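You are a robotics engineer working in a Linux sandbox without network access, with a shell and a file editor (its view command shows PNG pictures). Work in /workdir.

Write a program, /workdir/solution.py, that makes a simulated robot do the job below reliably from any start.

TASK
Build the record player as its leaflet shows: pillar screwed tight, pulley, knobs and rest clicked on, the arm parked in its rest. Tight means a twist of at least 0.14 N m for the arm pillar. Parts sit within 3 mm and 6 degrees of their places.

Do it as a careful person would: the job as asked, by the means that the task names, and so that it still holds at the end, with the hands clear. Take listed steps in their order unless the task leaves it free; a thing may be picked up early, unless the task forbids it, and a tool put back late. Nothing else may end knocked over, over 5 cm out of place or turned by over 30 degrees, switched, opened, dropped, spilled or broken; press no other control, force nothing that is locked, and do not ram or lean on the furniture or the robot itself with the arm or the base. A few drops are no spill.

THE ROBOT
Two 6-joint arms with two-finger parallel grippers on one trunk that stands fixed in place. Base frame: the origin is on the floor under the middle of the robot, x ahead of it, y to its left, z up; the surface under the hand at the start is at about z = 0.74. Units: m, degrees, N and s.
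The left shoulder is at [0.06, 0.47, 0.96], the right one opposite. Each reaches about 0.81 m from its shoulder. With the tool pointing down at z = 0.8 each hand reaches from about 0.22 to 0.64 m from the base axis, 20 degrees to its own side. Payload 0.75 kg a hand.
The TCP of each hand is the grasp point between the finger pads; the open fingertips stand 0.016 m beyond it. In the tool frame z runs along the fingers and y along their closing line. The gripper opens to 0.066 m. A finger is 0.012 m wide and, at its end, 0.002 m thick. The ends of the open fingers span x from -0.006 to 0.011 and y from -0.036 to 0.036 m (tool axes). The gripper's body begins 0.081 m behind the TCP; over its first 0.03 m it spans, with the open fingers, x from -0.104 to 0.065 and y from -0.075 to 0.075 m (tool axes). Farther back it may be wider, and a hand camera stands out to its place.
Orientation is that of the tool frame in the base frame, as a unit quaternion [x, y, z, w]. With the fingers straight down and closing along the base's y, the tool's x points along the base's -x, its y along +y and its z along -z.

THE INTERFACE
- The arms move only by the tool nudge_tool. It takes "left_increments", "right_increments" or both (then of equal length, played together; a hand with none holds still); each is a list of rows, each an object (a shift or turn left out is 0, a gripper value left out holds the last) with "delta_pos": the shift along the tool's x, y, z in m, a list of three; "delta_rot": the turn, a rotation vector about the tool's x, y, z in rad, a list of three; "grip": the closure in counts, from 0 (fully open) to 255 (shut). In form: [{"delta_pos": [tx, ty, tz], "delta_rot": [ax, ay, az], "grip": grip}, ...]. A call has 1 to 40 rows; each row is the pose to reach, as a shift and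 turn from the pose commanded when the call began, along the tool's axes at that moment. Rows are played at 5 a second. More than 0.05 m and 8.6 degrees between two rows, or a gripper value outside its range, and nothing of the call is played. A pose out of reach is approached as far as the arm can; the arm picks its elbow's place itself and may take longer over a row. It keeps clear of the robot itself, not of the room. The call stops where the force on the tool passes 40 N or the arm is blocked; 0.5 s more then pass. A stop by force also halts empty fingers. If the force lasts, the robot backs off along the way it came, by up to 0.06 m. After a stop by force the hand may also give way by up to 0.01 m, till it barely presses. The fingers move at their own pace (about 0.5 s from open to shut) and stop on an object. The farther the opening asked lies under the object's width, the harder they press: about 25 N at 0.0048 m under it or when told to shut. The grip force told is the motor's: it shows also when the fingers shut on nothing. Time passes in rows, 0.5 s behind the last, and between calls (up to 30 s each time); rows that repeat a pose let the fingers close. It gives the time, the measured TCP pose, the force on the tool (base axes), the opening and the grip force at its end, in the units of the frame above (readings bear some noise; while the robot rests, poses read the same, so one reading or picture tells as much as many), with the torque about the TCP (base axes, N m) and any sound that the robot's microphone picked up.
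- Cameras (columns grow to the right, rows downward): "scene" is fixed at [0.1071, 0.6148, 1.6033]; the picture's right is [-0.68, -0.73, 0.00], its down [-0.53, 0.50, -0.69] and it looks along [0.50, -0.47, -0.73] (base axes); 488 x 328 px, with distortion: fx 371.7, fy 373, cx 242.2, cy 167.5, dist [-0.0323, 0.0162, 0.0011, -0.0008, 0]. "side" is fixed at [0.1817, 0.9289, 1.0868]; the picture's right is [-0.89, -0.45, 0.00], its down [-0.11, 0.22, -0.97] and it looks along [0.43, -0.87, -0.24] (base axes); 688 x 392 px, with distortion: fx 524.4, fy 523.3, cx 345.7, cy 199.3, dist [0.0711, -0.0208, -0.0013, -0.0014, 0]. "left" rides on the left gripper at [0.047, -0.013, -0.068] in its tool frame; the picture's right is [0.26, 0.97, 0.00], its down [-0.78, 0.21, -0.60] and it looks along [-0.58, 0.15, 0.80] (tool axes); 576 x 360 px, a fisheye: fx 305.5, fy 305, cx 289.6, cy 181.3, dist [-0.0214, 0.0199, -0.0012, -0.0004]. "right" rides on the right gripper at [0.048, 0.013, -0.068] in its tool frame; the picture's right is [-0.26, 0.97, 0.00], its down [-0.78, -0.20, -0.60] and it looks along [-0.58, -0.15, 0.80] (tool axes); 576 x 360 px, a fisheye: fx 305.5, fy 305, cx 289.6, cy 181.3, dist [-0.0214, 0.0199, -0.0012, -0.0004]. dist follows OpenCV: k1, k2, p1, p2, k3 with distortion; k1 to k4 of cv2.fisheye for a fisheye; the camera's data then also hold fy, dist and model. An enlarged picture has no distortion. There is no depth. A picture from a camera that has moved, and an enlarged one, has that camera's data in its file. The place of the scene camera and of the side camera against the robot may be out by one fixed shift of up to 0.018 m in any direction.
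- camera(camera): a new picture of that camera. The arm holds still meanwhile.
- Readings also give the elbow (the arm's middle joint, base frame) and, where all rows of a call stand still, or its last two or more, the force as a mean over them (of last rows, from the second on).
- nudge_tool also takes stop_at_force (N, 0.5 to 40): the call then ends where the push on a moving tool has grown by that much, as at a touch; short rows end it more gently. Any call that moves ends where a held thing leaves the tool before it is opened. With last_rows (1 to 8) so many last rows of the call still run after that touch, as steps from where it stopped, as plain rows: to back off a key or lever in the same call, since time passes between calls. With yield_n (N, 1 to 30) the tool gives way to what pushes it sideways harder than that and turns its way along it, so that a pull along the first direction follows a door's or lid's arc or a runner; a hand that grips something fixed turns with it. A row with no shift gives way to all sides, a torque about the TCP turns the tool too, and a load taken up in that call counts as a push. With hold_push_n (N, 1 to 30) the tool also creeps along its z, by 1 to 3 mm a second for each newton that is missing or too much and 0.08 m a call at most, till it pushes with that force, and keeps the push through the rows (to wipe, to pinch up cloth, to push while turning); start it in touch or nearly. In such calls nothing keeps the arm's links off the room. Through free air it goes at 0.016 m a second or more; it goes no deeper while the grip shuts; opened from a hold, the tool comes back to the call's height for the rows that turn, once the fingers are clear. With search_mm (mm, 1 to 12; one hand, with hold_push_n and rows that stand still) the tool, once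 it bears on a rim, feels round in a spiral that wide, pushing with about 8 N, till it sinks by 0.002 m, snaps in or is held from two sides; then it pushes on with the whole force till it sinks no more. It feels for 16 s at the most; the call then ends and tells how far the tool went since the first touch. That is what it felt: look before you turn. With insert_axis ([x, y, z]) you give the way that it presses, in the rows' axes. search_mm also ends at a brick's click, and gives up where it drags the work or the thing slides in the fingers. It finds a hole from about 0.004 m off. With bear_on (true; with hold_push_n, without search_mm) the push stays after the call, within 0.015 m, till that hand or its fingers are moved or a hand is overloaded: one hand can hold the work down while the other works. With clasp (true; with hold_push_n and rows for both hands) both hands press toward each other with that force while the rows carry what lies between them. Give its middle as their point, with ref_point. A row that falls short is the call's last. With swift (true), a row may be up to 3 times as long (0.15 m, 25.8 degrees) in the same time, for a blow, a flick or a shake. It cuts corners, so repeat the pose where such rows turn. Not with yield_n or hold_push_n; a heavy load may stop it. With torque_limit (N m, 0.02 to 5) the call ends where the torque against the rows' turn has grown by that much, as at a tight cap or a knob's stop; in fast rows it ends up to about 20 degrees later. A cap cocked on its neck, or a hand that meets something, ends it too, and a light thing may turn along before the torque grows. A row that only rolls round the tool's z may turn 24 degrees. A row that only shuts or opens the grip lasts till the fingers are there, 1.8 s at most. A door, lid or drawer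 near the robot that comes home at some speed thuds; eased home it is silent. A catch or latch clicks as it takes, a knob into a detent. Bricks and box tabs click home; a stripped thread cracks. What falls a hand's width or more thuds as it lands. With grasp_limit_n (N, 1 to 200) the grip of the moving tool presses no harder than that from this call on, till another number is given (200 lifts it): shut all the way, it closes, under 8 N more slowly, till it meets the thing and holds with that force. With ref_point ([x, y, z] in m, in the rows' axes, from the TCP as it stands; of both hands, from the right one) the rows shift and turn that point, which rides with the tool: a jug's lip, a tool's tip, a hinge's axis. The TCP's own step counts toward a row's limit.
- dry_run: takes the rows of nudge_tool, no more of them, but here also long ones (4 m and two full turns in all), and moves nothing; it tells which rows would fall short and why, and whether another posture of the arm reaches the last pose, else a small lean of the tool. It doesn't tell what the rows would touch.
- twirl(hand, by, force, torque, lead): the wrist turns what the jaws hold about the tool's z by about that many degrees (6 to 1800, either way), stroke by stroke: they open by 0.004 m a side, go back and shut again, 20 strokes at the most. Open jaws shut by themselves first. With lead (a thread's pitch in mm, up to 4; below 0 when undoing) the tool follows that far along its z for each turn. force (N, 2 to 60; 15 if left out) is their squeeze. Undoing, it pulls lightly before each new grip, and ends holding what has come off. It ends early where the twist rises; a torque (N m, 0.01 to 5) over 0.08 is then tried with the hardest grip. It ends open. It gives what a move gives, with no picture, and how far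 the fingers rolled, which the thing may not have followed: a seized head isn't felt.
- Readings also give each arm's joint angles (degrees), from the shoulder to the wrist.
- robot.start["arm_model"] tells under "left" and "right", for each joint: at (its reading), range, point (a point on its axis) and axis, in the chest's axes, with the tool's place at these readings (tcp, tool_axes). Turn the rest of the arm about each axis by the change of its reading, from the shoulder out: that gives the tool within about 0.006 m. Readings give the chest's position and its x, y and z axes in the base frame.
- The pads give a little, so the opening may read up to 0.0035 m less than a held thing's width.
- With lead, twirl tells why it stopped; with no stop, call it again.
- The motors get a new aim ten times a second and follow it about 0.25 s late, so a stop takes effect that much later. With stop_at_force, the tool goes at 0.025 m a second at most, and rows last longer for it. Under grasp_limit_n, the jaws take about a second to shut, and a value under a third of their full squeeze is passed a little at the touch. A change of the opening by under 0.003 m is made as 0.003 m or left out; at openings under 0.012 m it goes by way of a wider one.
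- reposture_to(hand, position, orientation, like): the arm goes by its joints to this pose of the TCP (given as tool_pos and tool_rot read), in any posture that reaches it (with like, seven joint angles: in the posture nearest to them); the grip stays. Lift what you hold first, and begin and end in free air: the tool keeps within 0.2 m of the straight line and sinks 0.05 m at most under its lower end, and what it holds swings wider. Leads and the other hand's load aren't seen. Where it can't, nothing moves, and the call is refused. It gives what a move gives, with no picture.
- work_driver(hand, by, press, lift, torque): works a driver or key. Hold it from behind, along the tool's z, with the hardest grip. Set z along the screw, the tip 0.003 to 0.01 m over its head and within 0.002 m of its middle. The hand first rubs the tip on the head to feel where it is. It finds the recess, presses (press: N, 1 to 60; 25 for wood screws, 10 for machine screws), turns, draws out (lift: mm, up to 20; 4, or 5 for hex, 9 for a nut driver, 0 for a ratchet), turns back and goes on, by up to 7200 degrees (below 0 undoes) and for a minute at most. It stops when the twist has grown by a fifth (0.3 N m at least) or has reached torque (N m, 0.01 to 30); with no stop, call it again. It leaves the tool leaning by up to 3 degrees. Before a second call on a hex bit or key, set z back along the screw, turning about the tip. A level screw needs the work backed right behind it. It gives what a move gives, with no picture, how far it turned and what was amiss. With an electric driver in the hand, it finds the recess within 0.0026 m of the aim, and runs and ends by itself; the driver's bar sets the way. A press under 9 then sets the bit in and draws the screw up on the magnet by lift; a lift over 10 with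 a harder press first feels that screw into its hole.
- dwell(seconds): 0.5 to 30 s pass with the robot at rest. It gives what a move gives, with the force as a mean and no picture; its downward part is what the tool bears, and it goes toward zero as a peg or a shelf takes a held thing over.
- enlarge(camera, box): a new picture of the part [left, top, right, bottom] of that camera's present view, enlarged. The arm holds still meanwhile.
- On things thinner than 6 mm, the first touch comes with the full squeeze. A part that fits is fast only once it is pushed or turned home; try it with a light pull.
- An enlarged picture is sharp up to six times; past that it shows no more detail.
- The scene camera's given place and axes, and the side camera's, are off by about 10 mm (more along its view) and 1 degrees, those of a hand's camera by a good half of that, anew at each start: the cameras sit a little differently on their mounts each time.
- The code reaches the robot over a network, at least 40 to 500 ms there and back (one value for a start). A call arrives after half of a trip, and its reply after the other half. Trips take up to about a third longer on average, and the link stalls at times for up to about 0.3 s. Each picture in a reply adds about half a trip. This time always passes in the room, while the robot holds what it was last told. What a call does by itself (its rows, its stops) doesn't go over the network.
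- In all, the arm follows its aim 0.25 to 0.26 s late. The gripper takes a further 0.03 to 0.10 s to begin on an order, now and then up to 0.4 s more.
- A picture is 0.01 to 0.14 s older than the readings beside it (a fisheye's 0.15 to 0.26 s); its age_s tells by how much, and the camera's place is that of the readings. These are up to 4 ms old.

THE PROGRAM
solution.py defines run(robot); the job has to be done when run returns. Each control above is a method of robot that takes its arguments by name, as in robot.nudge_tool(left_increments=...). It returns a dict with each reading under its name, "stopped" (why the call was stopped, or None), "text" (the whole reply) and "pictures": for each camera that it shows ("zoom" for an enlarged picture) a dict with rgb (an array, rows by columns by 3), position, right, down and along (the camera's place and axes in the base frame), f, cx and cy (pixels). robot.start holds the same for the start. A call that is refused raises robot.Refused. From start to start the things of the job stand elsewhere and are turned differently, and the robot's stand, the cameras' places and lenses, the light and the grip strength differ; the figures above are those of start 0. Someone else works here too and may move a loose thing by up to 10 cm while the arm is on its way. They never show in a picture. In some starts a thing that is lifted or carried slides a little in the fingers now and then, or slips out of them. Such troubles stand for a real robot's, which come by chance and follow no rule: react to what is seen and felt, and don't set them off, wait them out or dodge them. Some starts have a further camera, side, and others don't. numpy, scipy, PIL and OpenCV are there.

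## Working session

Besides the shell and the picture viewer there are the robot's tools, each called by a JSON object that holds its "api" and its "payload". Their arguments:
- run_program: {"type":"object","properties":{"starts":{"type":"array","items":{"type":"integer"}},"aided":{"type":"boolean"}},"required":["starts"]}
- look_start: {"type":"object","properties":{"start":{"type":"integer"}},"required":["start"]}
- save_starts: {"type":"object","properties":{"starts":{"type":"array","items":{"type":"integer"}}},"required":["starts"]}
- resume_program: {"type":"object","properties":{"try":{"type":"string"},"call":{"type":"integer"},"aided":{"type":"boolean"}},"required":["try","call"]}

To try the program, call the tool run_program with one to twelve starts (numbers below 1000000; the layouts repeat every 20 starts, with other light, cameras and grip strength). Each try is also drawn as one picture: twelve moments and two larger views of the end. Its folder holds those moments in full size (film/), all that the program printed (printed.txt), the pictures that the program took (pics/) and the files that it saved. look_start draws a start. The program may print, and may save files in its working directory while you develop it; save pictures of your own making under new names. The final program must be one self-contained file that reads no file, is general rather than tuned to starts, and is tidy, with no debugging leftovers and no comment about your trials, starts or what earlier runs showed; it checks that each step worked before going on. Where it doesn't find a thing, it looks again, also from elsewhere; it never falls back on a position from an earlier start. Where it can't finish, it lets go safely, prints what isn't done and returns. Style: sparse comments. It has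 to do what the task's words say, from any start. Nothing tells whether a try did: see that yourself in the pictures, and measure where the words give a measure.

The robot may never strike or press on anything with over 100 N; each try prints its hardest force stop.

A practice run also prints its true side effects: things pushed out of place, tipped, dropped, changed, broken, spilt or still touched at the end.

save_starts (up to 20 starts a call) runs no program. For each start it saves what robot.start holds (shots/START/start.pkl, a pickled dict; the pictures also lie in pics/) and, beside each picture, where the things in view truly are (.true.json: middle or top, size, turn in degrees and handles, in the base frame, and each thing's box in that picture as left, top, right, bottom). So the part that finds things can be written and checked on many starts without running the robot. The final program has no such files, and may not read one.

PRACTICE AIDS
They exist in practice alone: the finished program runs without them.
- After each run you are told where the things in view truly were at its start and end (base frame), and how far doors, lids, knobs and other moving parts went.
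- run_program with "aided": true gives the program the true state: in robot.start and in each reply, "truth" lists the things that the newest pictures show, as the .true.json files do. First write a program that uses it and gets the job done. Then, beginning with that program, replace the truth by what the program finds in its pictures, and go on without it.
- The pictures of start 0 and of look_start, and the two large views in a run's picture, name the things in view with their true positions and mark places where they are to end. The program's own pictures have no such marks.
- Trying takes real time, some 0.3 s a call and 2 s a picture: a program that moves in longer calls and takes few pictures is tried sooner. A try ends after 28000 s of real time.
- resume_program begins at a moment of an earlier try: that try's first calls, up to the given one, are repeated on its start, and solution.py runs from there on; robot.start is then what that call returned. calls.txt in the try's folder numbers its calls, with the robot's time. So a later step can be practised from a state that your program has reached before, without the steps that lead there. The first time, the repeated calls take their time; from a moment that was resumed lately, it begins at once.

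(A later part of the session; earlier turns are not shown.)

```bash
cd /workdir; ls -la . src dev runs | head -100; wc -l src/*.py dev/*.py
```

```text
.:
total 44
drwxr-xr-x  8 agent agent 4096 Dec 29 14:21 .
drwxr-xr-x 22 root  root  4096 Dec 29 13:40 ..
drwxr-xr-x  3 agent agent 4096 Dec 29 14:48 dev
-rw-r--r--  1 agent agent  681 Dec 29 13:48 mont.py
drwxr-xr-x  2 agent agent 4096 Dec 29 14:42 pics
drwxr-xr-x 26 agent agent 4096 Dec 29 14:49 runs
drwxr-xr-x 22 agent agent 4096 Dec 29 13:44 shots
-rw-r--r--  1 agent agent 1914 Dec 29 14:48 solution.py
drwxr-xr-x  2 agent agent 4096 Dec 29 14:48 src
drwxr-xr-x  3 agent agent 4096 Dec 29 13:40 start0
-rw-r--r--  1 agent agent  557 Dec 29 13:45 tab.py

dev:
total 204
drwxr-xr-x 3 agent agent  4096 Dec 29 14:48 .
drwxr-xr-x 8 agent agent  4096 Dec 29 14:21 ..
drwxr-xr-x 2 agent agent  4096 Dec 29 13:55 __pycache__
-rw-r--r-- 1 agent agent  5937 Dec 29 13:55 base0.py
-rw-r--r-- 1 agent agent  4175 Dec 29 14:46 dv.py
-rw-r--r-- 1 agent agent  1003 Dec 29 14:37 f1.py
-rw-r--r-- 1 agent agent   656 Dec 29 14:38 f2.pkl
-rw-r--r-- 1 agent agent  2671 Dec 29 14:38 f2.py
-rw-r--r-- 1 agent agent  1459 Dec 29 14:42 f3.py
-rw-r--r-- 1 agent agent  1584 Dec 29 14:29 kcal.py
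-rw-r--r-- 1 agent agent  2288 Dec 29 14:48 lab.py
-rw-r--r-- 1 agent agent   407 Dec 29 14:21 m1.py
-rw-r--r-- 1 agent agent   835 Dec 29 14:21 m2.py
-rw-r--r-- 1 agent agent  7322 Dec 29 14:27 m3.pkl
-rw-r--r-- 1 agent agent   467 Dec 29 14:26 m3.py
-rw-r--r-- 1 agent agent 28252 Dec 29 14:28 m4.pkl
-rw-r--r-- 1 agent agent   887 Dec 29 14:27 m4.py
-rw-r--r-- 1 agent agent  1934 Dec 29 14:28 m5.py
-rw-r--r-- 1 agent agent 28218 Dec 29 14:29 m6.pkl
-rw-r--r-- 1 agent agent  1241 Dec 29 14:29 m6.py
-rw-r--r-- 1 agent agent  1253 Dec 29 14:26 plm.py
-rw-r--r-- 1 agent agent   957 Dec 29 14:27 plpar.pkl
-rw-r--r-- 1 agent agent   991 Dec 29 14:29 plpar2.pkl
-rw-r--r-- 1 agent agent  5450 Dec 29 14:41 pm.py
-rw-r--r-- 1 agent agent  1202 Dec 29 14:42 pm_arm.pkl
-rw-r--r-- 1 agent agent  2002 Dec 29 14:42 pm_arm2.pkl
-rw-r--r-- 1 agent agent  1365 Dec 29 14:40 pm_head.pkl
-rw-r--r-- 1 agent agent   427 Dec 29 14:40 pm_idler.pkl
-rw-r--r-- 1 agent agent   764 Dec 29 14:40 pm_knob.pkl
-rw-r--r-- 1 agent agent  1085 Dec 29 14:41 pm_pillar.pkl
-rw-r--r-- 1 agent agent   633 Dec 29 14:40 pm_platter.pkl
-rw-r--r-- 1 agent agent   535 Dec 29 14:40 pm_pulley.pkl
-rw-r--r-- 1 agent agent  1107 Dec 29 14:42 pm_rest.pkl
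-rw-r--r-- 1 agent agent  1015 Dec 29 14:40 pm_weight.pkl
-rw-r--r-- 1 agent agent   670 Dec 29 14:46 t1.py

runs:
total 104
drwxr-xr-x 26 agent agent 4096 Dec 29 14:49 .
drwxr-xr-x  8 agent agent 4096 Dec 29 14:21 ..
drwxr-xr-x  4 agent agent 4096 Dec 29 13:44 002_start0
drwxr-xr-x  4 agent agent 4096 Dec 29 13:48 003_start0
drwxr-xr-x  4 agent agent 4096 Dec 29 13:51 004_start18
drwxr-xr-x  4 agent agent 4096 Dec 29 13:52 004_start2
drwxr-xr-x  4 agent agent 4096 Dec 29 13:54 004_start6
drwxr-xr-x  4 agent agent 4096 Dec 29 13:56 005_start11
drwxr-xr-x  4 agent agent 4096 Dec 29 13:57 005_start16
drwxr-xr-x  4 agent agent 4096 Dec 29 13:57 005_start18
drwxr-xr-x  4 agent agent 4096 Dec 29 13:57 005_start7
drwxr-xr-x  4 agent agent 4096 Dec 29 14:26 006_start0
drwxr-xr-x  4 agent agent 4096 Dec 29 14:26 006_start29
drwxr-xr-x  4 agent agent 4096 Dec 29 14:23 006_start6
drwxr-xr-x  4 agent agent 4096 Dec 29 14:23 006_start8
drwxr-xr-x  4 agent agent 4096 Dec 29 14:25 006_start9
drwxr-xr-x  4 agent agent 4096 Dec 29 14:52 007_start20
drwxr-xr-x  4 agent agent 4096 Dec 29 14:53 007_start21
drwxr-xr-x  4 agent agent 4096 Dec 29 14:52 007_start22
drwxr-xr-x  4 agent agent 4096 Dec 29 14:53 007_start23
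drwxr-xr-x  4 agent agent 4096 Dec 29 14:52 007_start24
drwxr-xr-x  4 agent agent 4096 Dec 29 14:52 007_start25
drwxr-xr-x  4 agent agent 4096 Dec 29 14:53 007_start26
drwxr-xr-x  4 agent agent 4096 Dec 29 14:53 007_start27
drwxr-xr-x  4 agent agent 4096 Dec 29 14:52 007_start28
drwxr-xr-x  4 agent agent 4096 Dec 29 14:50 007_start32

src:
total 48
drwxr-xr-x 2 agent agent  4096 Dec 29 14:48 .
drwxr-xr-x 8 agent agent  4096 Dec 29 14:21 ..
-rw-r--r-- 1 agent agent  1567 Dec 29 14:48 a_geom.py
-rw-r--r-- 1 agent agent 11522 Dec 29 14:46 b_vision.py
-rw-r--r-- 1 agent agent  5839 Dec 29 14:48 c_shapes.py
-rw-r--r-- 1 agent agent  7217 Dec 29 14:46 d_arm.py
-rw-r--r-- 1 agent agent  3824 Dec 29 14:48 e_room.py
-rw-r--r-- 1 agent agent  3489 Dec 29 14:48 f_calib.py
   74 src/a_geom.py
  233 src/b_vision.py
  154 src/c_shapes.py
  154 src/d_arm.py
   77 src/e_room.py
   67 src/f_calib.py
  116 dev/base0.py
   76 dev/dv.py
   19 dev/f1.py
   47 dev/f2.py
   16 dev/f3.py
   25 dev/kcal.py
   35 dev/lab.py
   10 dev/m1.py
   15 dev/m2.py
   10 dev/m3.py
   19 dev/m4.py
   30 dev/m5.py
   24 dev/m6.py
   14 dev/plm.py
   83 dev/pm.py
   12 dev/t1.py
 1310 total
```

```bash
cd /workdir; cat src/a_geom.py src/b_vision.py
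```

```text
import copy
import itertools

import cv2
import numpy as np
from scipy.optimize import least_squares
from scipy.spatial import ConvexHull
from scipy.spatial.transform import Rotation

MM = 0.001
EX, EY, EZ = np.eye(3)
inv = np.linalg.inv
norm = np.linalg.norm


def unit(v):
    v = np.asarray(v, float)
    return v / (norm(v, axis=-1, keepdims=True) + 1e-12)


def rot(vec):
    return cv2.Rodrigues(np.asarray(vec, float))[0]


def rotvec(R):
    return Rotation.from_matrix(R).as_rotvec()


def turn(axis, degrees):
    return rot(np.asarray(axis, float) * np.radians(degrees))


def frame(R=None, p=(0, 0, 0)):
    M = np.eye(4)
    if R is not None:
        M[:3, :3] = R
    M[:3, 3] = p
    return M


def apply(M, points):
    return np.asarray(points) @ M[:3, :3].T + M[:3, 3]


def shifted(M, d):
    return frame(M[:3, :3], M[:3, 3] + d)


def angle(a, b):
    return np.degrees(np.arccos(np.clip(unit(a) @ unit(b), -1, 1)))


def heading(v):
    return np.degrees(np.arctan2(v[1], v[0]))


def wrap(degrees):
    return (degrees + 180) % 360 - 180


def swing(a, b):
    """The shortest rotation that takes direction a to direction b."""
    return rot(unit(np.cross(a, b)) * np.radians(angle(a, b)))


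def apart(A, B):
    """Distance in m and angle in degrees between two poses."""
    c = (np.trace(A[:3, :3].T @ B[:3, :3]) - 1) / 2
    return norm(A[:3, 3] - B[:3, 3]), np.degrees(np.arccos(np.clip(c, -1, 1)))


def step(M, x):
    """Pose M shifted by x[:3] and turned by x[3:], both along its own axes."""
    return M @ frame(rot(x[3:6]), x[:3])
class View:
    """A picture with its lens and the camera's pose."""

    def __init__(self, picture, pose=None):
        self.rgb = np.asarray(picture["rgb"])
        self.focal = np.array([picture["f"], picture.get("fy", picture["f"])], float)
        self.centre = np.array([picture["cx"], picture["cy"]], float)
        self.model = picture.get("model")
        self.dist = np.array(picture.get("dist", [0] * 5), float)
        u, _, v = np.linalg.svd(np.array([picture[k] for k in ("right", "down", "along")], float).T)
        self.told = frame(u @ v, picture["position"])
        self.pose = self.told if pose is None else pose
        self.blockers = []
        self._tones = {}

    def pixel(self, X):
        xy = X[..., :2]
        k = self.dist
        if self.model == "fisheye":
            r = norm(xy, axis=-1, keepdims=True) + 1e-12
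            t = np.arctan2(r, X[..., 2:])
            xy = xy / r * t * np.polyval([k[3], k[2], k[1], k[0], 1], t * t)
        else:
            xy = xy / np.maximum(X[..., 2:], 1e-4)
            if self.model:
                r2 = np.minimum((xy * xy).sum(-1, keepdims=True), 2)
                xy = xy * (1 + r2 * (k[0] + r2 * k[1]))
        return xy * self.focal + self.centre

    def project(self, points):
        return self.pixel((np.asarray(points) - self.pose[:3, 3]) @ self.pose[:3, :3])

    def inside(self, uv, margin=2):
        h, w = self.rgb.shape[:2]
        return (uv[..., 0] > margin) & (uv[..., 0] < w - 1 - margin) & (uv[..., 1] > margin) & (uv[..., 1] < h - 1 - margin)

    def tones(self, blur):
        if blur not in self._tones:
            self._tones[blur] = cv2.GaussianBlur(np.log(self.rgb.astype(np.float32) + 30), (0, 0), blur)
        return self._tones[blur]

    def grain(self, blur):
        """The direction of the edges near each pixel, as a vector at twice their angle."""
        if ("grain", blur) not in self._tones:
            gy, gx = np.gradient(self.tones(1.0), axis=(0, 1))
            xx, yy, xy = (gx * gx).sum(2), (gy * gy).sum(2), (gx * gy).sum(2)
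            field = np.dstack([xx - yy, 2 * xy]) / (xx + yy + 0.04 ** 2)[..., None]
            self._tones["grain", blur] = cv2.GaussianBlur(field, (0, 0), blur) * np.hypot(1, blur / 1.6)
        return self._tones["grain", blur]


def sample(image, uv, border=cv2.BORDER_REPLICATE):
    flat = uv.reshape(len(uv), -1, 2).astype(np.float32)
    out = cv2.remap(image, flat[..., 0], flat[..., 1], cv2.INTER_LINEAR, borderMode=border)
    return out.reshape(uv.shape[:-1] + image.shape[2:])


class Solid:
    """A convex body."""

    def __init__(self, corners, paint=None):
        hull = ConvexHull(corners)
        self.corners = np.asarray(corners)[hull.vertices]
        self.planes = hull.equations[np.unique(np.round(hull.equations, 5), axis=0, return_index=True)[1]]
        self.paint = paint

    def hides(self, eye, points, grow=-0.12 * MM):
        n, d = self.planes[:, :3], self.planes[:, 3] - grow
        start, slope = n @ eye + d, (points - eye) @ n.T
        t = -start / np.where(np.abs(slope) < 1e-12, 1e-12, slope)
        enter = np.where(slope < 0, t, 0).max(1)
        return np.maximum(enter, 0) < np.where(slope >= 0, t, 1).min(1).clip(max=1)

    def gap(self, points):
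        return (points @ self.planes[:, :3].T + self.planes[:, 3]).max(-1)


class Shape:
    """A rigid thing as convex solids and the edges that show on it; built in mm."""

    def __init__(self, pitch=1.5):
        self.pitch = pitch
        self.solids, self.limbs = [], []
        self.points, self.tangents = np.zeros((0, 3)), np.zeros((0, 3))
        self.facing = np.zeros((0, 3))

    def _edge(self, points, tangents, at, facing=(0, 0, 0)):
        at = np.eye(4) if at is None else at
        self.points = np.vstack([self.points, apply(at, points) * MM])
        self.tangents = np.vstack([self.tangents, tangents @ at[:3, :3].T])
        self.facing = np.vstack([self.facing, np.broadcast_to(facing, points.shape) @ at[:3, :3].T])

    def line(self, a, b, at=None, pitch=None):
        a, b = np.array(a, float), np.array(b, float)
        n = max(2, int(norm(b - a) / (pitch or self.pitch) + 0.37))
        t = (np.arange(n)[:, None] + 0.5) / n
        self._edge(a + t * (b - a), np.tile(unit(b - a), (n, 1)), at)

    def outline(self, corners, at=None, pitch=None):
        for a, b in zip(corners, np.roll(corners, 1, 0)):
            self.line(a, b, at, pitch)

    def ring(self, r, z, at=None, facing=0, pitch=None):
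        n = max(14, int(2 * np.pi * r / (pitch or self.pitch)))
        a = (np.arange(n) + 0.5) * 2 * np.pi / n
        c, s = np.cos(a), np.sin(a)
        self._edge(np.c_[r * c, r * s, z + 0 * a], np.c_[-s, c, 0 * a], at, (0, 0, facing))

    def lathe(self, profile, paint, at=None, rings=None, pitch=None):
        """A convex body of revolution through the (radius, height) points."""
        at = np.eye(4) if at is None else at
        a = np.arange(24) * np.pi / 12
        self.solids.append(Solid(apply(at, np.vstack([np.c_[r * np.cos(a), r * np.sin(a), z + 0 * a] for r, z in profile])) * MM, paint))
        for i in range(len(profile)) if rings is None else rings:
            self.ring(*profile[i], at, pitch=pitch)
        for (r0, z0), (r1, z1) in zip(profile, profile[1:]):
            n = int(abs(z1 - z0) / (pitch or self.pitch) + 0.37)
            if n > 1:
                t = (np.arange(n) + 0.5) / n
                self.limbs.append((frame(at[:3, :3], at[:3, 3] * MM), (r0 + t * (r1 - r0)) * MM, (z0 + t * (z1 - z0)) * MM))

    def block(self, x, y, z, paint, at=None, edges=True, pitch=None):
        corners = np.array(list(itertools.product(x, y, z)), float)
        self.solids.append(Solid(apply(np.eye(4) if at is None else at, corners) * MM, paint))
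        for i, j in itertools.combinations(range(8), 2):
            if edges and i ^ j in (1, 2, 4):
                self.line(corners[i], corners[j], at, pitch)

    def add(self, other, pose):
        """Join another shape, placed at a pose in m."""
        R = pose[:3, :3]
        self.points = np.vstack([self.points, apply(pose, other.points)])
        self.tangents = np.vstack([self.tangents, other.tangents @ R.T])
        self.facing = np.vstack([self.facing, other.facing @ R.T])
        self.solids += [Solid(apply(pose, s.corners), s.paint) for s in other.solids]
        self.limbs += [(pose @ at, r, z) for at, r, z in other.limbs]
        return self

    @property
    def corners(self):
        return np.vstack([s.corners for s in self.solids])

    def edges(self, eye):
        """Edge samples and their tangents for an eye at this place, and which of them face it."""
        points, tangents = [self.points], [self.tangents]
        for at, r, z in self.limbs:
            e = (eye - at[:3, 3]) @ at[:3, :3]
            half = np.arccos(np.clip(r / (np.hypot(e[0], e[1]) + 1e-9), 0, 1))
            for a in (np.arctan2(e[1], e[0]) + half, np.arctan2(e[1], e[0]) - half):
                points.append(apply(at, np.c_[r * np.cos(a), r * np.sin(a), z]))
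                tangents.append(np.where(half[:, None] > 0, at[:3, 2], 0))
        points = np.vstack(points)
        front = np.ones(len(points), bool)
        front[:len(self.points)] = ((eye - self.points) * self.facing).sum(1) >= 0
        return points, np.vstack(tangents), front


def visible_edges(view, shape, pose):
    """Indices, places, pixels and picture normals of the edge samples that show in a view."""
    to_camera = inv(view.pose) @ pose
    eye = inv(to_camera)[:3, 3]
    points, tangents, front = shape.edges(eye)
    X = apply(to_camera, points)
    uv = view.pixel(X)
    keep = np.flatnonzero(front & view.inside(uv, 3) & (X[:, 2] > 0.01) & (norm(np.cross(unit(points - eye), tangents), axis=1) > 0.15))
    for solid in shape.solids:
        keep = keep[~solid.hides(eye, points[keep])]
    for solid, place, grow in view.blockers:
        to_solid = inv(place) @ to_camera
        keep = keep[~solid.hides(apply(to_solid, eye), apply(to_solid, points[keep]), grow)]
    along = unit(view.pixel(apply(to_camera, points[keep] + 1e-5 * tangents[keep])) - uv[keep])
    return keep, points[keep], uv[keep], np.c_[-along[:, 1], along[:, 0]]


def find_edges(view, uv, normals, reach):
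    """For each sample, the offset along its normal to the likeliest picture edge, and that edge's strength."""
    stride = max(0.5, reach / 12)
    offsets = np.arange(-reach * 1.6, reach * 1.6 + 1e-6, stride)
    image = view.tones(0.8 if reach < 9 else 1.6 if reach < 20 else 3.0)
    sideways = np.c_[normals[:, 1], -normals[:, 0]][:, None] * max(1.5, reach / 6)
    spots = uv[:, None] + offsets[None, :, None] * normals[:, None]
    slope = np.gradient(sum(sample(image, spots + k * sideways) for k in (-1, 0, 1)) / 3, axis=1)
    strength = norm(slope, axis=2) / stride * (1 if reach < 9 else 1.5 if reach < 20 else 2.4)
    a, b, c = strength[:, :-2], strength[:, 1:-1], strength[:, 2:]
    merit = ((b >= a) & (b > c)) * b ** 2 / (b ** 2 + 0.05 ** 2) * np.exp(-(offsets[1:-1] / reach) ** 2)
    rows, best = np.arange(len(uv)), merit.argmax(1)
    a, b, c = a[rows, best], b[rows, best], c[rows, best]
    fine = np.clip(0.5 * (a - c) / np.minimum(a - 2 * b + c, -1e-9), -0.5, 0.5)
    return offsets[1:-1][best] + fine * stride, (merit.max(1) > 0) * b ** 2 / (b ** 2 + 0.035 ** 2)


def edge_jacobian(view, pose, points, uv, normals):
    to_camera = inv(view.pose) @ pose
    X = apply(to_camera, points)
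    shift = np.stack([((view.pixel(X + 1e-6 * axis) - uv) * normals).sum(1) / 1e-6 for axis in to_camera[:3, :3].T], 1)
    return np.c_[shift, np.cross(points, shift)]


def scan(view, shape, pose, shifts, blur):
    """How well the shape's edges lie on the picture's, for each of many shifts of its pose."""
    _, points, _, n = visible_edges(view, shape, pose)
    if len(points) < 8:
        return np.zeros(len(shifts))
    every = max(1, len(points) // 90)
    points, n = points[::every], n[::every]
    found = sample(view.grain(blur), view.project(apply(pose, points)[None] + shifts[:, None]), cv2.BORDER_CONSTANT)
    return (found * np.c_[n[:, 0] ** 2 - n[:, 1] ** 2, 2 * n[:, 0] * n[:, 1]]).sum(2).mean(1)


def grid(reach, pitch, axes=(EX, EY)):
    ticks = np.arange(-round(reach / pitch), round(reach / pitch) + 1) * pitch
    return np.array(list(itertools.product(ticks, repeat=len(axes)))) @ np.array(axes)


def refine(views, shape, pose, reaches=(9, 6, 4, 3, 2), trust=(0.01, 6)):
    """Fit a shape's edges to the pictures'. Gives the pose, the share of edges met and the fit's information matrix."""
    prior = np.diag(np.repeat([trust[0], np.radians(trust[1])], 3) ** -2.0)
    for reach in reaches:
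        found = []
        for view in views:
            _, points, uv, normals = visible_edges(view, shape, pose)
            if len(points):
                found.append((*find_edges(view, uv, normals, reach), edge_jacobian(view, pose, points, uv, normals)))
        if not found:
            return pose, 0.0, prior
        offsets, strength, J = (np.concatenate(x) for x in zip(*found))
        x, spread = np.zeros(6), 0.35 * reach
        for _ in range(5):
            weights = strength / (1 + ((offsets - J @ x) / spread) ** 2) ** 2 / spread ** 2
            information = J.T @ (J * weights[:, None])
            x = np.linalg.solve(information + prior, J.T @ (weights * offsets))
        pose = step(pose, x)
    return pose, float(np.mean(strength * np.exp(-(offsets - J @ x) ** 2 / 2))), information
```

```bash
cd /workdir; cat src/c_shapes.py src/d_arm.py
```

```text
ALONG_Y = frame(turn(EX, -90))
MOTOR, IDLER_PIN, BEARING = (-71.0, 20.8), (-71.0, 46.6), (-39.8, 5.0)
KNOB_SHAFTS, STUD, PEG = [(-104.8, -75.8), (30.1, -75.8)], (80.3, 55.0), (80.3, -22.1)


def at(x, y, z=0):
    return frame(None, (x, y, z))


def plinth_shape():
    s = Shape(0.9)

    def pin(place, r, foot, top, chamfer):
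        s.lathe([(r, foot), (r, top - chamfer), (r - chamfer, top)], "steel", at(*place), (1, 2))

    s.block((-125, 125), (-95, 95), (-39, -1.5), "brown", edges=False)
    s.block((-122, 122), (-92, 92), (-1.5, 0), "cream", edges=False)
    s.outline([(-122, -92, 0), (122, -92, 0), (122, 92, 0), (-122, 92, 0)], pitch=2.7)
    s.lathe([(4.9, 0), (4.9, 1.9)], "black", at(*MOTOR))
    s.lathe([(6, 0), (6, 1.9)], "steel", at(*IDLER_PIN))
    s.lathe([(8.2, 0), (8.2, 3.45), (8.2, 16.3)], "brass", at(*BEARING))
    s.ring(6.3, 16.3, at(*BEARING))
    pin(MOTOR, 2, 1.9, 12.3, 0.7)
    pin(IDLER_PIN, 3, 1.9, 16.3, 0.8)
    for shaft in KNOB_SHAFTS:
        pin(shaft, 3, 0, 10.6, 0.8)
    pin(STUD, 4, 0, 10.2, 1)
    s.block((-2.55, 2.55), (-2.55, 2.55), (0, 8), "steel", at(*PEG))
    return s


def bored(s, r, height, top=None):
    s.ring(r, 0, facing=-1)
    s.ring(top or r, height, facing=1)
    return s


def pulley_shape():
    s = Shape(0.8)
    s.lathe([(6.5, 0), (6.92, 0.4), (6.92, 13.6), (6.5, 14)], "brass", rings=(1, 2))
    return bored(s, 3.02, 14)


def idler_shape():
    s = Shape(1.2)
    s.lathe([(17, 0.2), (17.75, 0.9), (17.75, 10.1), (17, 10.8)], "red", rings=(1, 2))
    s.lathe([(13.4, 0), (13.4, 11)], "steel")
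    return bored(s, 4.2, 11)


def knob_shape():
    s = Shape(1)
    s.lathe([(11, 0), (11, 10)], "white")
    s.lathe([(10.95, 10), (10.95, 14.9), (9.45, 16.5)], "brass", rings=(1, 2))
    s.ring(4.2, 0, facing=-1)
    return s


def platter_shape():
    s = Shape(4)
    s.lathe([(75.5, 0), (75.5, 21.2)], "steel")
    s.lathe([(72, 21.2), (72, 22.1)], "brown", rings=(1,))
    s.lathe([(19.1, 22.1), (19.1, 36.9), (16, 40.1)], "white", pitch=1.5)
    return s


def pillar_shape():
    s = Shape(1)
    s.lathe([(13.5, 0), (13.5, 13.4)], "black")
    s.lathe([(11.05, 13.4), (11.05, 17.9), (11.05, 32)], "black", rings=(1, 2))
    return bored(s, 4.4, 32, 5.4)


def rest_shape():
    s = Shape(1)
    s.block((-6.75, 6.75), (-6.75, 6.75), (0, 8.9), "black")
    s.block((-6.75, 6.75), (-6.75, 6.75), (8.9, 36.8), "black")
    for side in (1, -1):
        s.block((side * 5.6, side * 6.9), (-7.2, 7.2), (36.8, 46), "black", edges=False)
        s.outline([(side * 6.8, y, z) for y, z in ((-7.2, 36.8), (7.2, 36.8), (7.2, 46), (-7.2, 46))])
    s.ring(3.3, 0, facing=-1)
    return s


def tone_arm_shape():
    s = Shape(1.5)
    axis = shifted(ALONG_Y, (0, 0, 9.2))
    s.lathe([(11, 0), (11, 18), (10.2, 18.8)], "steel", rings=(0, 1))
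    s.lathe([(2.8, -12.2), (3.75, -11.2), (3.75, 0)], "steel", rings=(1, 2))
    s.lathe([(4, -106.4), (4, -10)], "steel", axis, (0,))
    s.lathe([(4, 10), (4, 38.6), (3, 39.6)], "steel", axis, (1,))
    s.block((-2.7, 2.7), (-119.4, -106.4), (6.5, 11.9), "black", pitch=1)
    return s


def weight_shape():
    s = Shape(1)
    s.lathe([(11.2, 0), (11.65, 0.4), (11.65, 17.6), (11.2, 18)], "brass", rings=(1, 2))
    return bored(s, 5.4, 18)


def head_shape():
    s = Shape(1)
    s.block((-8.9, 8.9), (-32, 0), (-7.15, 6.35), "red")
    s.block((-7.5, 7.5), (-29.2, -5.4), (-11.6, -7.15), "yellow")
    s.outline([(-3.2, 0, -3.2), (3.2, 0, -3.2), (3.2, 0, 3.2), (-3.2, 0, 3.2)])
    for x in (-5, 5):
        s.ring(1.5, 6.75, at(x, -22.6), facing=1)
    return s


def finger_point(side, width, x, z, outer=False):
    return x, side * (width / MM / 2 + (1.75 + 0.425 * (16 - z) if outer else 0.096 * (16 - z))), z


def finger_edges(width):
    s = Shape(1.2)
    for side in (1, -1):
        def p(*where):
            return finger_point(side, width, *where)
        s.line(p(8.6, 16), p(-1.4, 16), pitch=0.8)
        s.line(p(8.6, 16), p(16.2, -24))
        s.line(p(-1.4, 16), p(-19, -34))
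        s.line(p(8.6, 16, True), p(15.4, -20, True))
        s.line(p(2.4, -1.6), p(7, -25.6), pitch=2)
        s.line(p(2.4, -1.6), p(-8.2, -31.6), pitch=2)
    return s


def finger_solids(width):
    """Each finger as its tapering end and its root."""
    solids = []
    for side in (1, -1):
        tip = [finger_point(side, width, x, 16, outer) for x in (8.6, -1.4) for outer in (False, True)]
        knee = [finger_point(side, width, x, -28, outer) for x in (17, -17) for outer in (False, True)]
        root = [(x, side * (width / MM / 2 + y), z) for x, z in ((26, -42), (26, -58), (-27, -56), (20, -81), (-20, -81)) for y in (5, 24)]
        solids += [Solid(np.array(tip + knee) * MM), Solid(np.array(knee + root) * MM)]
    return solids


def finger_cloud(width):
    """Points on the two fingers' ends, close enough together to catch a pin."""
    points = [finger_point(side, width, x, z, outer) for side in (1, -1) for z in (16, 12, 8, 4, 0, -5, -10, -16) for outer in (False, True)
              for x in np.linspace(-1.4 - 0.353 * (16 - z), 8.6 + 0.19 * (16 - z), 4)]
    return np.array(points) * MM


def body_cloud(width):
    """Coarser points on the rest of the hand: finger roots, rail, cameras and wrist."""
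    half = width / MM / 2
    roots = [(x, side * (half + y), z) for side in (1, -1) for z, xs, ys in ((-26, (-16, 0, 16), (4, 19)), (-40, (-21, 2, 25), (5, 23)), (-57, (-27, 0, 26), (7, 24))) for x in xs for y in ys]
    boxes = [((-20, 0, 20), np.linspace(-75, 75, 11), (-81, -105)), ((38, 52, 66), (-25, -12, 0, 12, 25), (-72, -96)),
             ((-104, -85, -66, -45), (-30, -15, 0, 15, 30), (-95,)), ((-104,), (-30, 0, 30), (-115, -135)), ((-35, 0, 35), (-30, 0, 30), (-140, -180, -220))]
    return np.array(roots + [p for box in boxes for p in itertools.product(*box)], float) * MM
UPPER_ARM, FOREARM, HAND, ELBOW_SET = 0.30589, 0.29993, 0.19982, 11.31
FULL_OPENING = 0.066
DOWN = np.diag([-1.0, 1.0, -1.0])


def spin(axis, degrees):
    """Rotations about a base axis (1 for y, 2 for z), for any array of angles."""
    c, s = np.cos(np.radians(degrees)), np.sin(np.radians(degrees))
    i, j = (2, 0) if axis == 1 else (0, 1)
    R = np.zeros(np.shape(degrees) + (3, 3))
    R[..., axis, axis], R[..., i, i], R[..., j, j], R[..., i, j], R[..., j, i] = 1, c, c, -s, s
    return R


def tool_pose(shoulder, q):
    q = np.asarray(q, float)
    waist = spin(2, q[..., 0])
    forearm = waist @ spin(1, q[..., 1] + q[..., 2])
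    M = np.zeros(q.shape[:-1] + (4, 4))
    M[..., :3, :3] = forearm @ spin(2, q[..., 3]) @ spin(1, q[..., 4]) @ spin(2, q[..., 5])
    M[..., :3, 3] = shoulder + UPPER_ARM * (waist @ spin(1, q[..., 1] + ELBOW_SET))[..., 2] + FOREARM * forearm[..., 2] + HAND * M[..., :3, 2]
    M[..., 3, 3] = 1
    return M


def joint_angles(shoulder, M):
    """The joint angles with the elbow up and the forearm rolled least, and the wrist's distance from the shoulder."""
    w = M[..., :3, 3] - HAND * M[..., :3, 2] - shoulder
    d = norm(w, axis=-1)
    waist = np.degrees(np.arctan2(w[..., 1], w[..., 0]))
    slope = np.degrees(np.arccos(w[..., 2] / d))
    upper, fore = (slope + sign * np.degrees(np.arccos(np.clip((a * a + d * d - b * b) / (2 * a * d), -1, 1)))
                   for sign, a, b in ((-1, UPPER_ARM, FOREARM), (1, FOREARM, UPPER_ARM)))
    Q = np.swapaxes(spin(2, waist) @ spin(1, fore), -1, -2) @ M[..., :3, :3]
    s = np.where(Q[..., 0, 2] < 0, -1, 1)
    wrist = np.degrees([np.arctan2(s * Q[..., 1, 2], s * Q[..., 0, 2]), s * np.arccos(np.clip(Q[..., 2, 2], -1, 1)), np.arctan2(s * Q[..., 2, 1], -s * Q[..., 2, 0])])
    return np.stack([waist, upper - ELBOW_SET, fore - upper + ELBOW_SET, *wrist], -1), d


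def straight(A, B, stride=0.03, degrees=7.0):
    distance, turned = apart(A, B)
    n = int(max(1, np.ceil(distance / stride), np.ceil(turned / degrees)))
    r = rotvec(A[:3, :3].T @ B[:3, :3])
    return [frame(A[:3, :3] @ rot(r * i / n), A[:3, 3] + (B[:3, 3] - A[:3, 3]) * i / n) for i in range(1, n + 1)]


class Arm:
    """One arm with its camera. Poses are true ones: the joints' offsets and the camera's seat are taken out."""

    def __init__(self, robot, side, readings):
        self.robot, self.side, self.readings = robot, side, readings
        self.sign = 1 if side == "left" else -1
        self.shoulder = np.array([0.06, 0.47 * self.sign, 0.96])
        self.lens = View(robot.start["pictures"][side])
        self.offsets = np.zeros(6)
        self.seat_error = np.zeros(6)
        self.seats = [inv(self.read()) @ self.lens.told]
        self.command = self.read()

    def __getitem__(self, key):
        return np.array(self.readings[f"{self.side}_{key}"])

    def read(self):
        return frame(Rotation.from_quat(self["tool_rot"]).as_matrix(), self["tool_pos"])

    def correction(self, read, offsets=None):
        q = joint_angles(self.shoulder, read)[0]
        return tool_pose(self.shoulder, q + (self.offsets if offsets is None else offsets)) @ inv(tool_pose(self.shoulder, q))

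    def true(self, read):
        return self.correction(read) @ read

    def as_read(self, pose):
        return self.correction(pose, -self.offsets) @ pose

    @property
    def pose(self):
        return self.true(self.read())

    @property
    def aim(self):
        return self.true(self.command)

    @property
    def mount(self):
        seats = np.array(self.seats)
        return step(frame(Rotation.from_matrix(seats[:, :3, :3]).mean().as_matrix(), seats[:, :3, 3].mean(0)), self.seat_error)

    def joints(self, poses):
        q, stretch = joint_angles(self.shoulder, poses)
        return q - self.offsets, stretch

    def strain(self, poses):
        """A cost for how near its limits the arm is at these poses; infinite beyond them."""
        q, stretch = self.joints(poses)
        room = np.stack([(0.6 - stretch) / 0.025, (stretch - 0.17) / 0.05, (67 - q[..., 1]) / 8, (75 - np.abs(q[..., 3])) / 25,
                         (121 - q[..., 4]) / 10, (np.abs(q[..., 4]) - 12) / 12, (166 - np.abs(q[..., 5])) / 15, (100 - np.abs(q[..., 0])) / 10])
        return np.where((room > 0).all(0), ((1 - room.clip(0, 1)) ** 2).sum(0), np.inf)

    def call(self, control, **options):
        reply = getattr(self.robot, control)(**options)
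        self.readings.update(reply)
        return reply

    def play(self, commands, grip=None, **options):
        """Run rows to these poses as the motors read them; tell why they stopped, if they did."""
        for i in range(0, len(commands), 40):
            moves = [inv(self.command) @ M for M in commands[i:i + 40]]
            rows = [{"delta_pos": D[:3, 3].tolist(), "delta_rot": rotvec(D[:3, :3]).tolist()} for D in moves]
            if grip is not None:
                rows[0]["grip"] = int(np.clip(round(255 * (1 - grip / FULL_OPENING)), 0, 255))
            stopped = self.call("nudge_tool", **{f"{self.side}_increments": rows}, **options)["stopped"]
            self.command = self.read() if stopped else self.command @ moves[-1]
            if stopped:
                return stopped
        return None

    def move(self, *poses, stride=0.03, rest=1, **options):
        commands = [self.command]
        for pose in poses:
            commands += straight(commands[-1], self.as_read(pose), stride)
        return self.play(commands[1:] + commands[-1:] * rest, **options)

    def sweep(self, A, B):
        """Poses from A to B with the joints turning evenly."""
        a, b = (joint_angles(self.shoulder, M)[0] for M in (A, B))
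        fine = tool_pose(self.shoulder, np.linspace(a, b, 41))
        lengths = np.array([apart(M, N) for M, N in zip(fine, fine[1:])]).max(0) * 40
        return list(tool_pose(self.shoulder, np.linspace(a, b, int(max(lengths / (0.028, 6.8))) + 2)[1:-1])) + [B]

    def view(self, box=None):
        if box is None:
            picture = self.robot.camera(camera=self.side)["pictures"][self.side]
        else:
            picture = self.robot.enlarge(camera=self.side, box=[int(round(b)) for b in box])["pictures"]["zoom"]
        view = View(picture)
        view.read, view.width = self.read(), float(self["width"])
        self.seats.append(inv(view.read) @ view.told)
        return self.place(view)

    def place(self, view):
        """Give a picture of this hand its true pose, and the fingers as things in the way."""
        view.pose = step(self.correction(view.read) @ view.told, self.seat_error)
        view.tool = view.pose @ inv(self.mount)
        view.blockers = [(solid, view.tool, 0.5 * MM) for solid in finger_solids(view.width)]
        return view

    def zoom(self, point, radius):
        """An enlarged picture of what lies within a radius of a point."""
        X = apply(inv(self.pose @ self.mount), point)
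        size = np.array(self.lens.rgb.shape[1::-1])
        half = np.clip(self.lens.focal[0] * np.arctan2(radius, norm(X)), size[0] / 12, size[1] / 2 - 1)
        middle = np.clip(self.lens.pixel(X), half, size - half)
        return self.view([*(middle - half), *(middle + half)])
```

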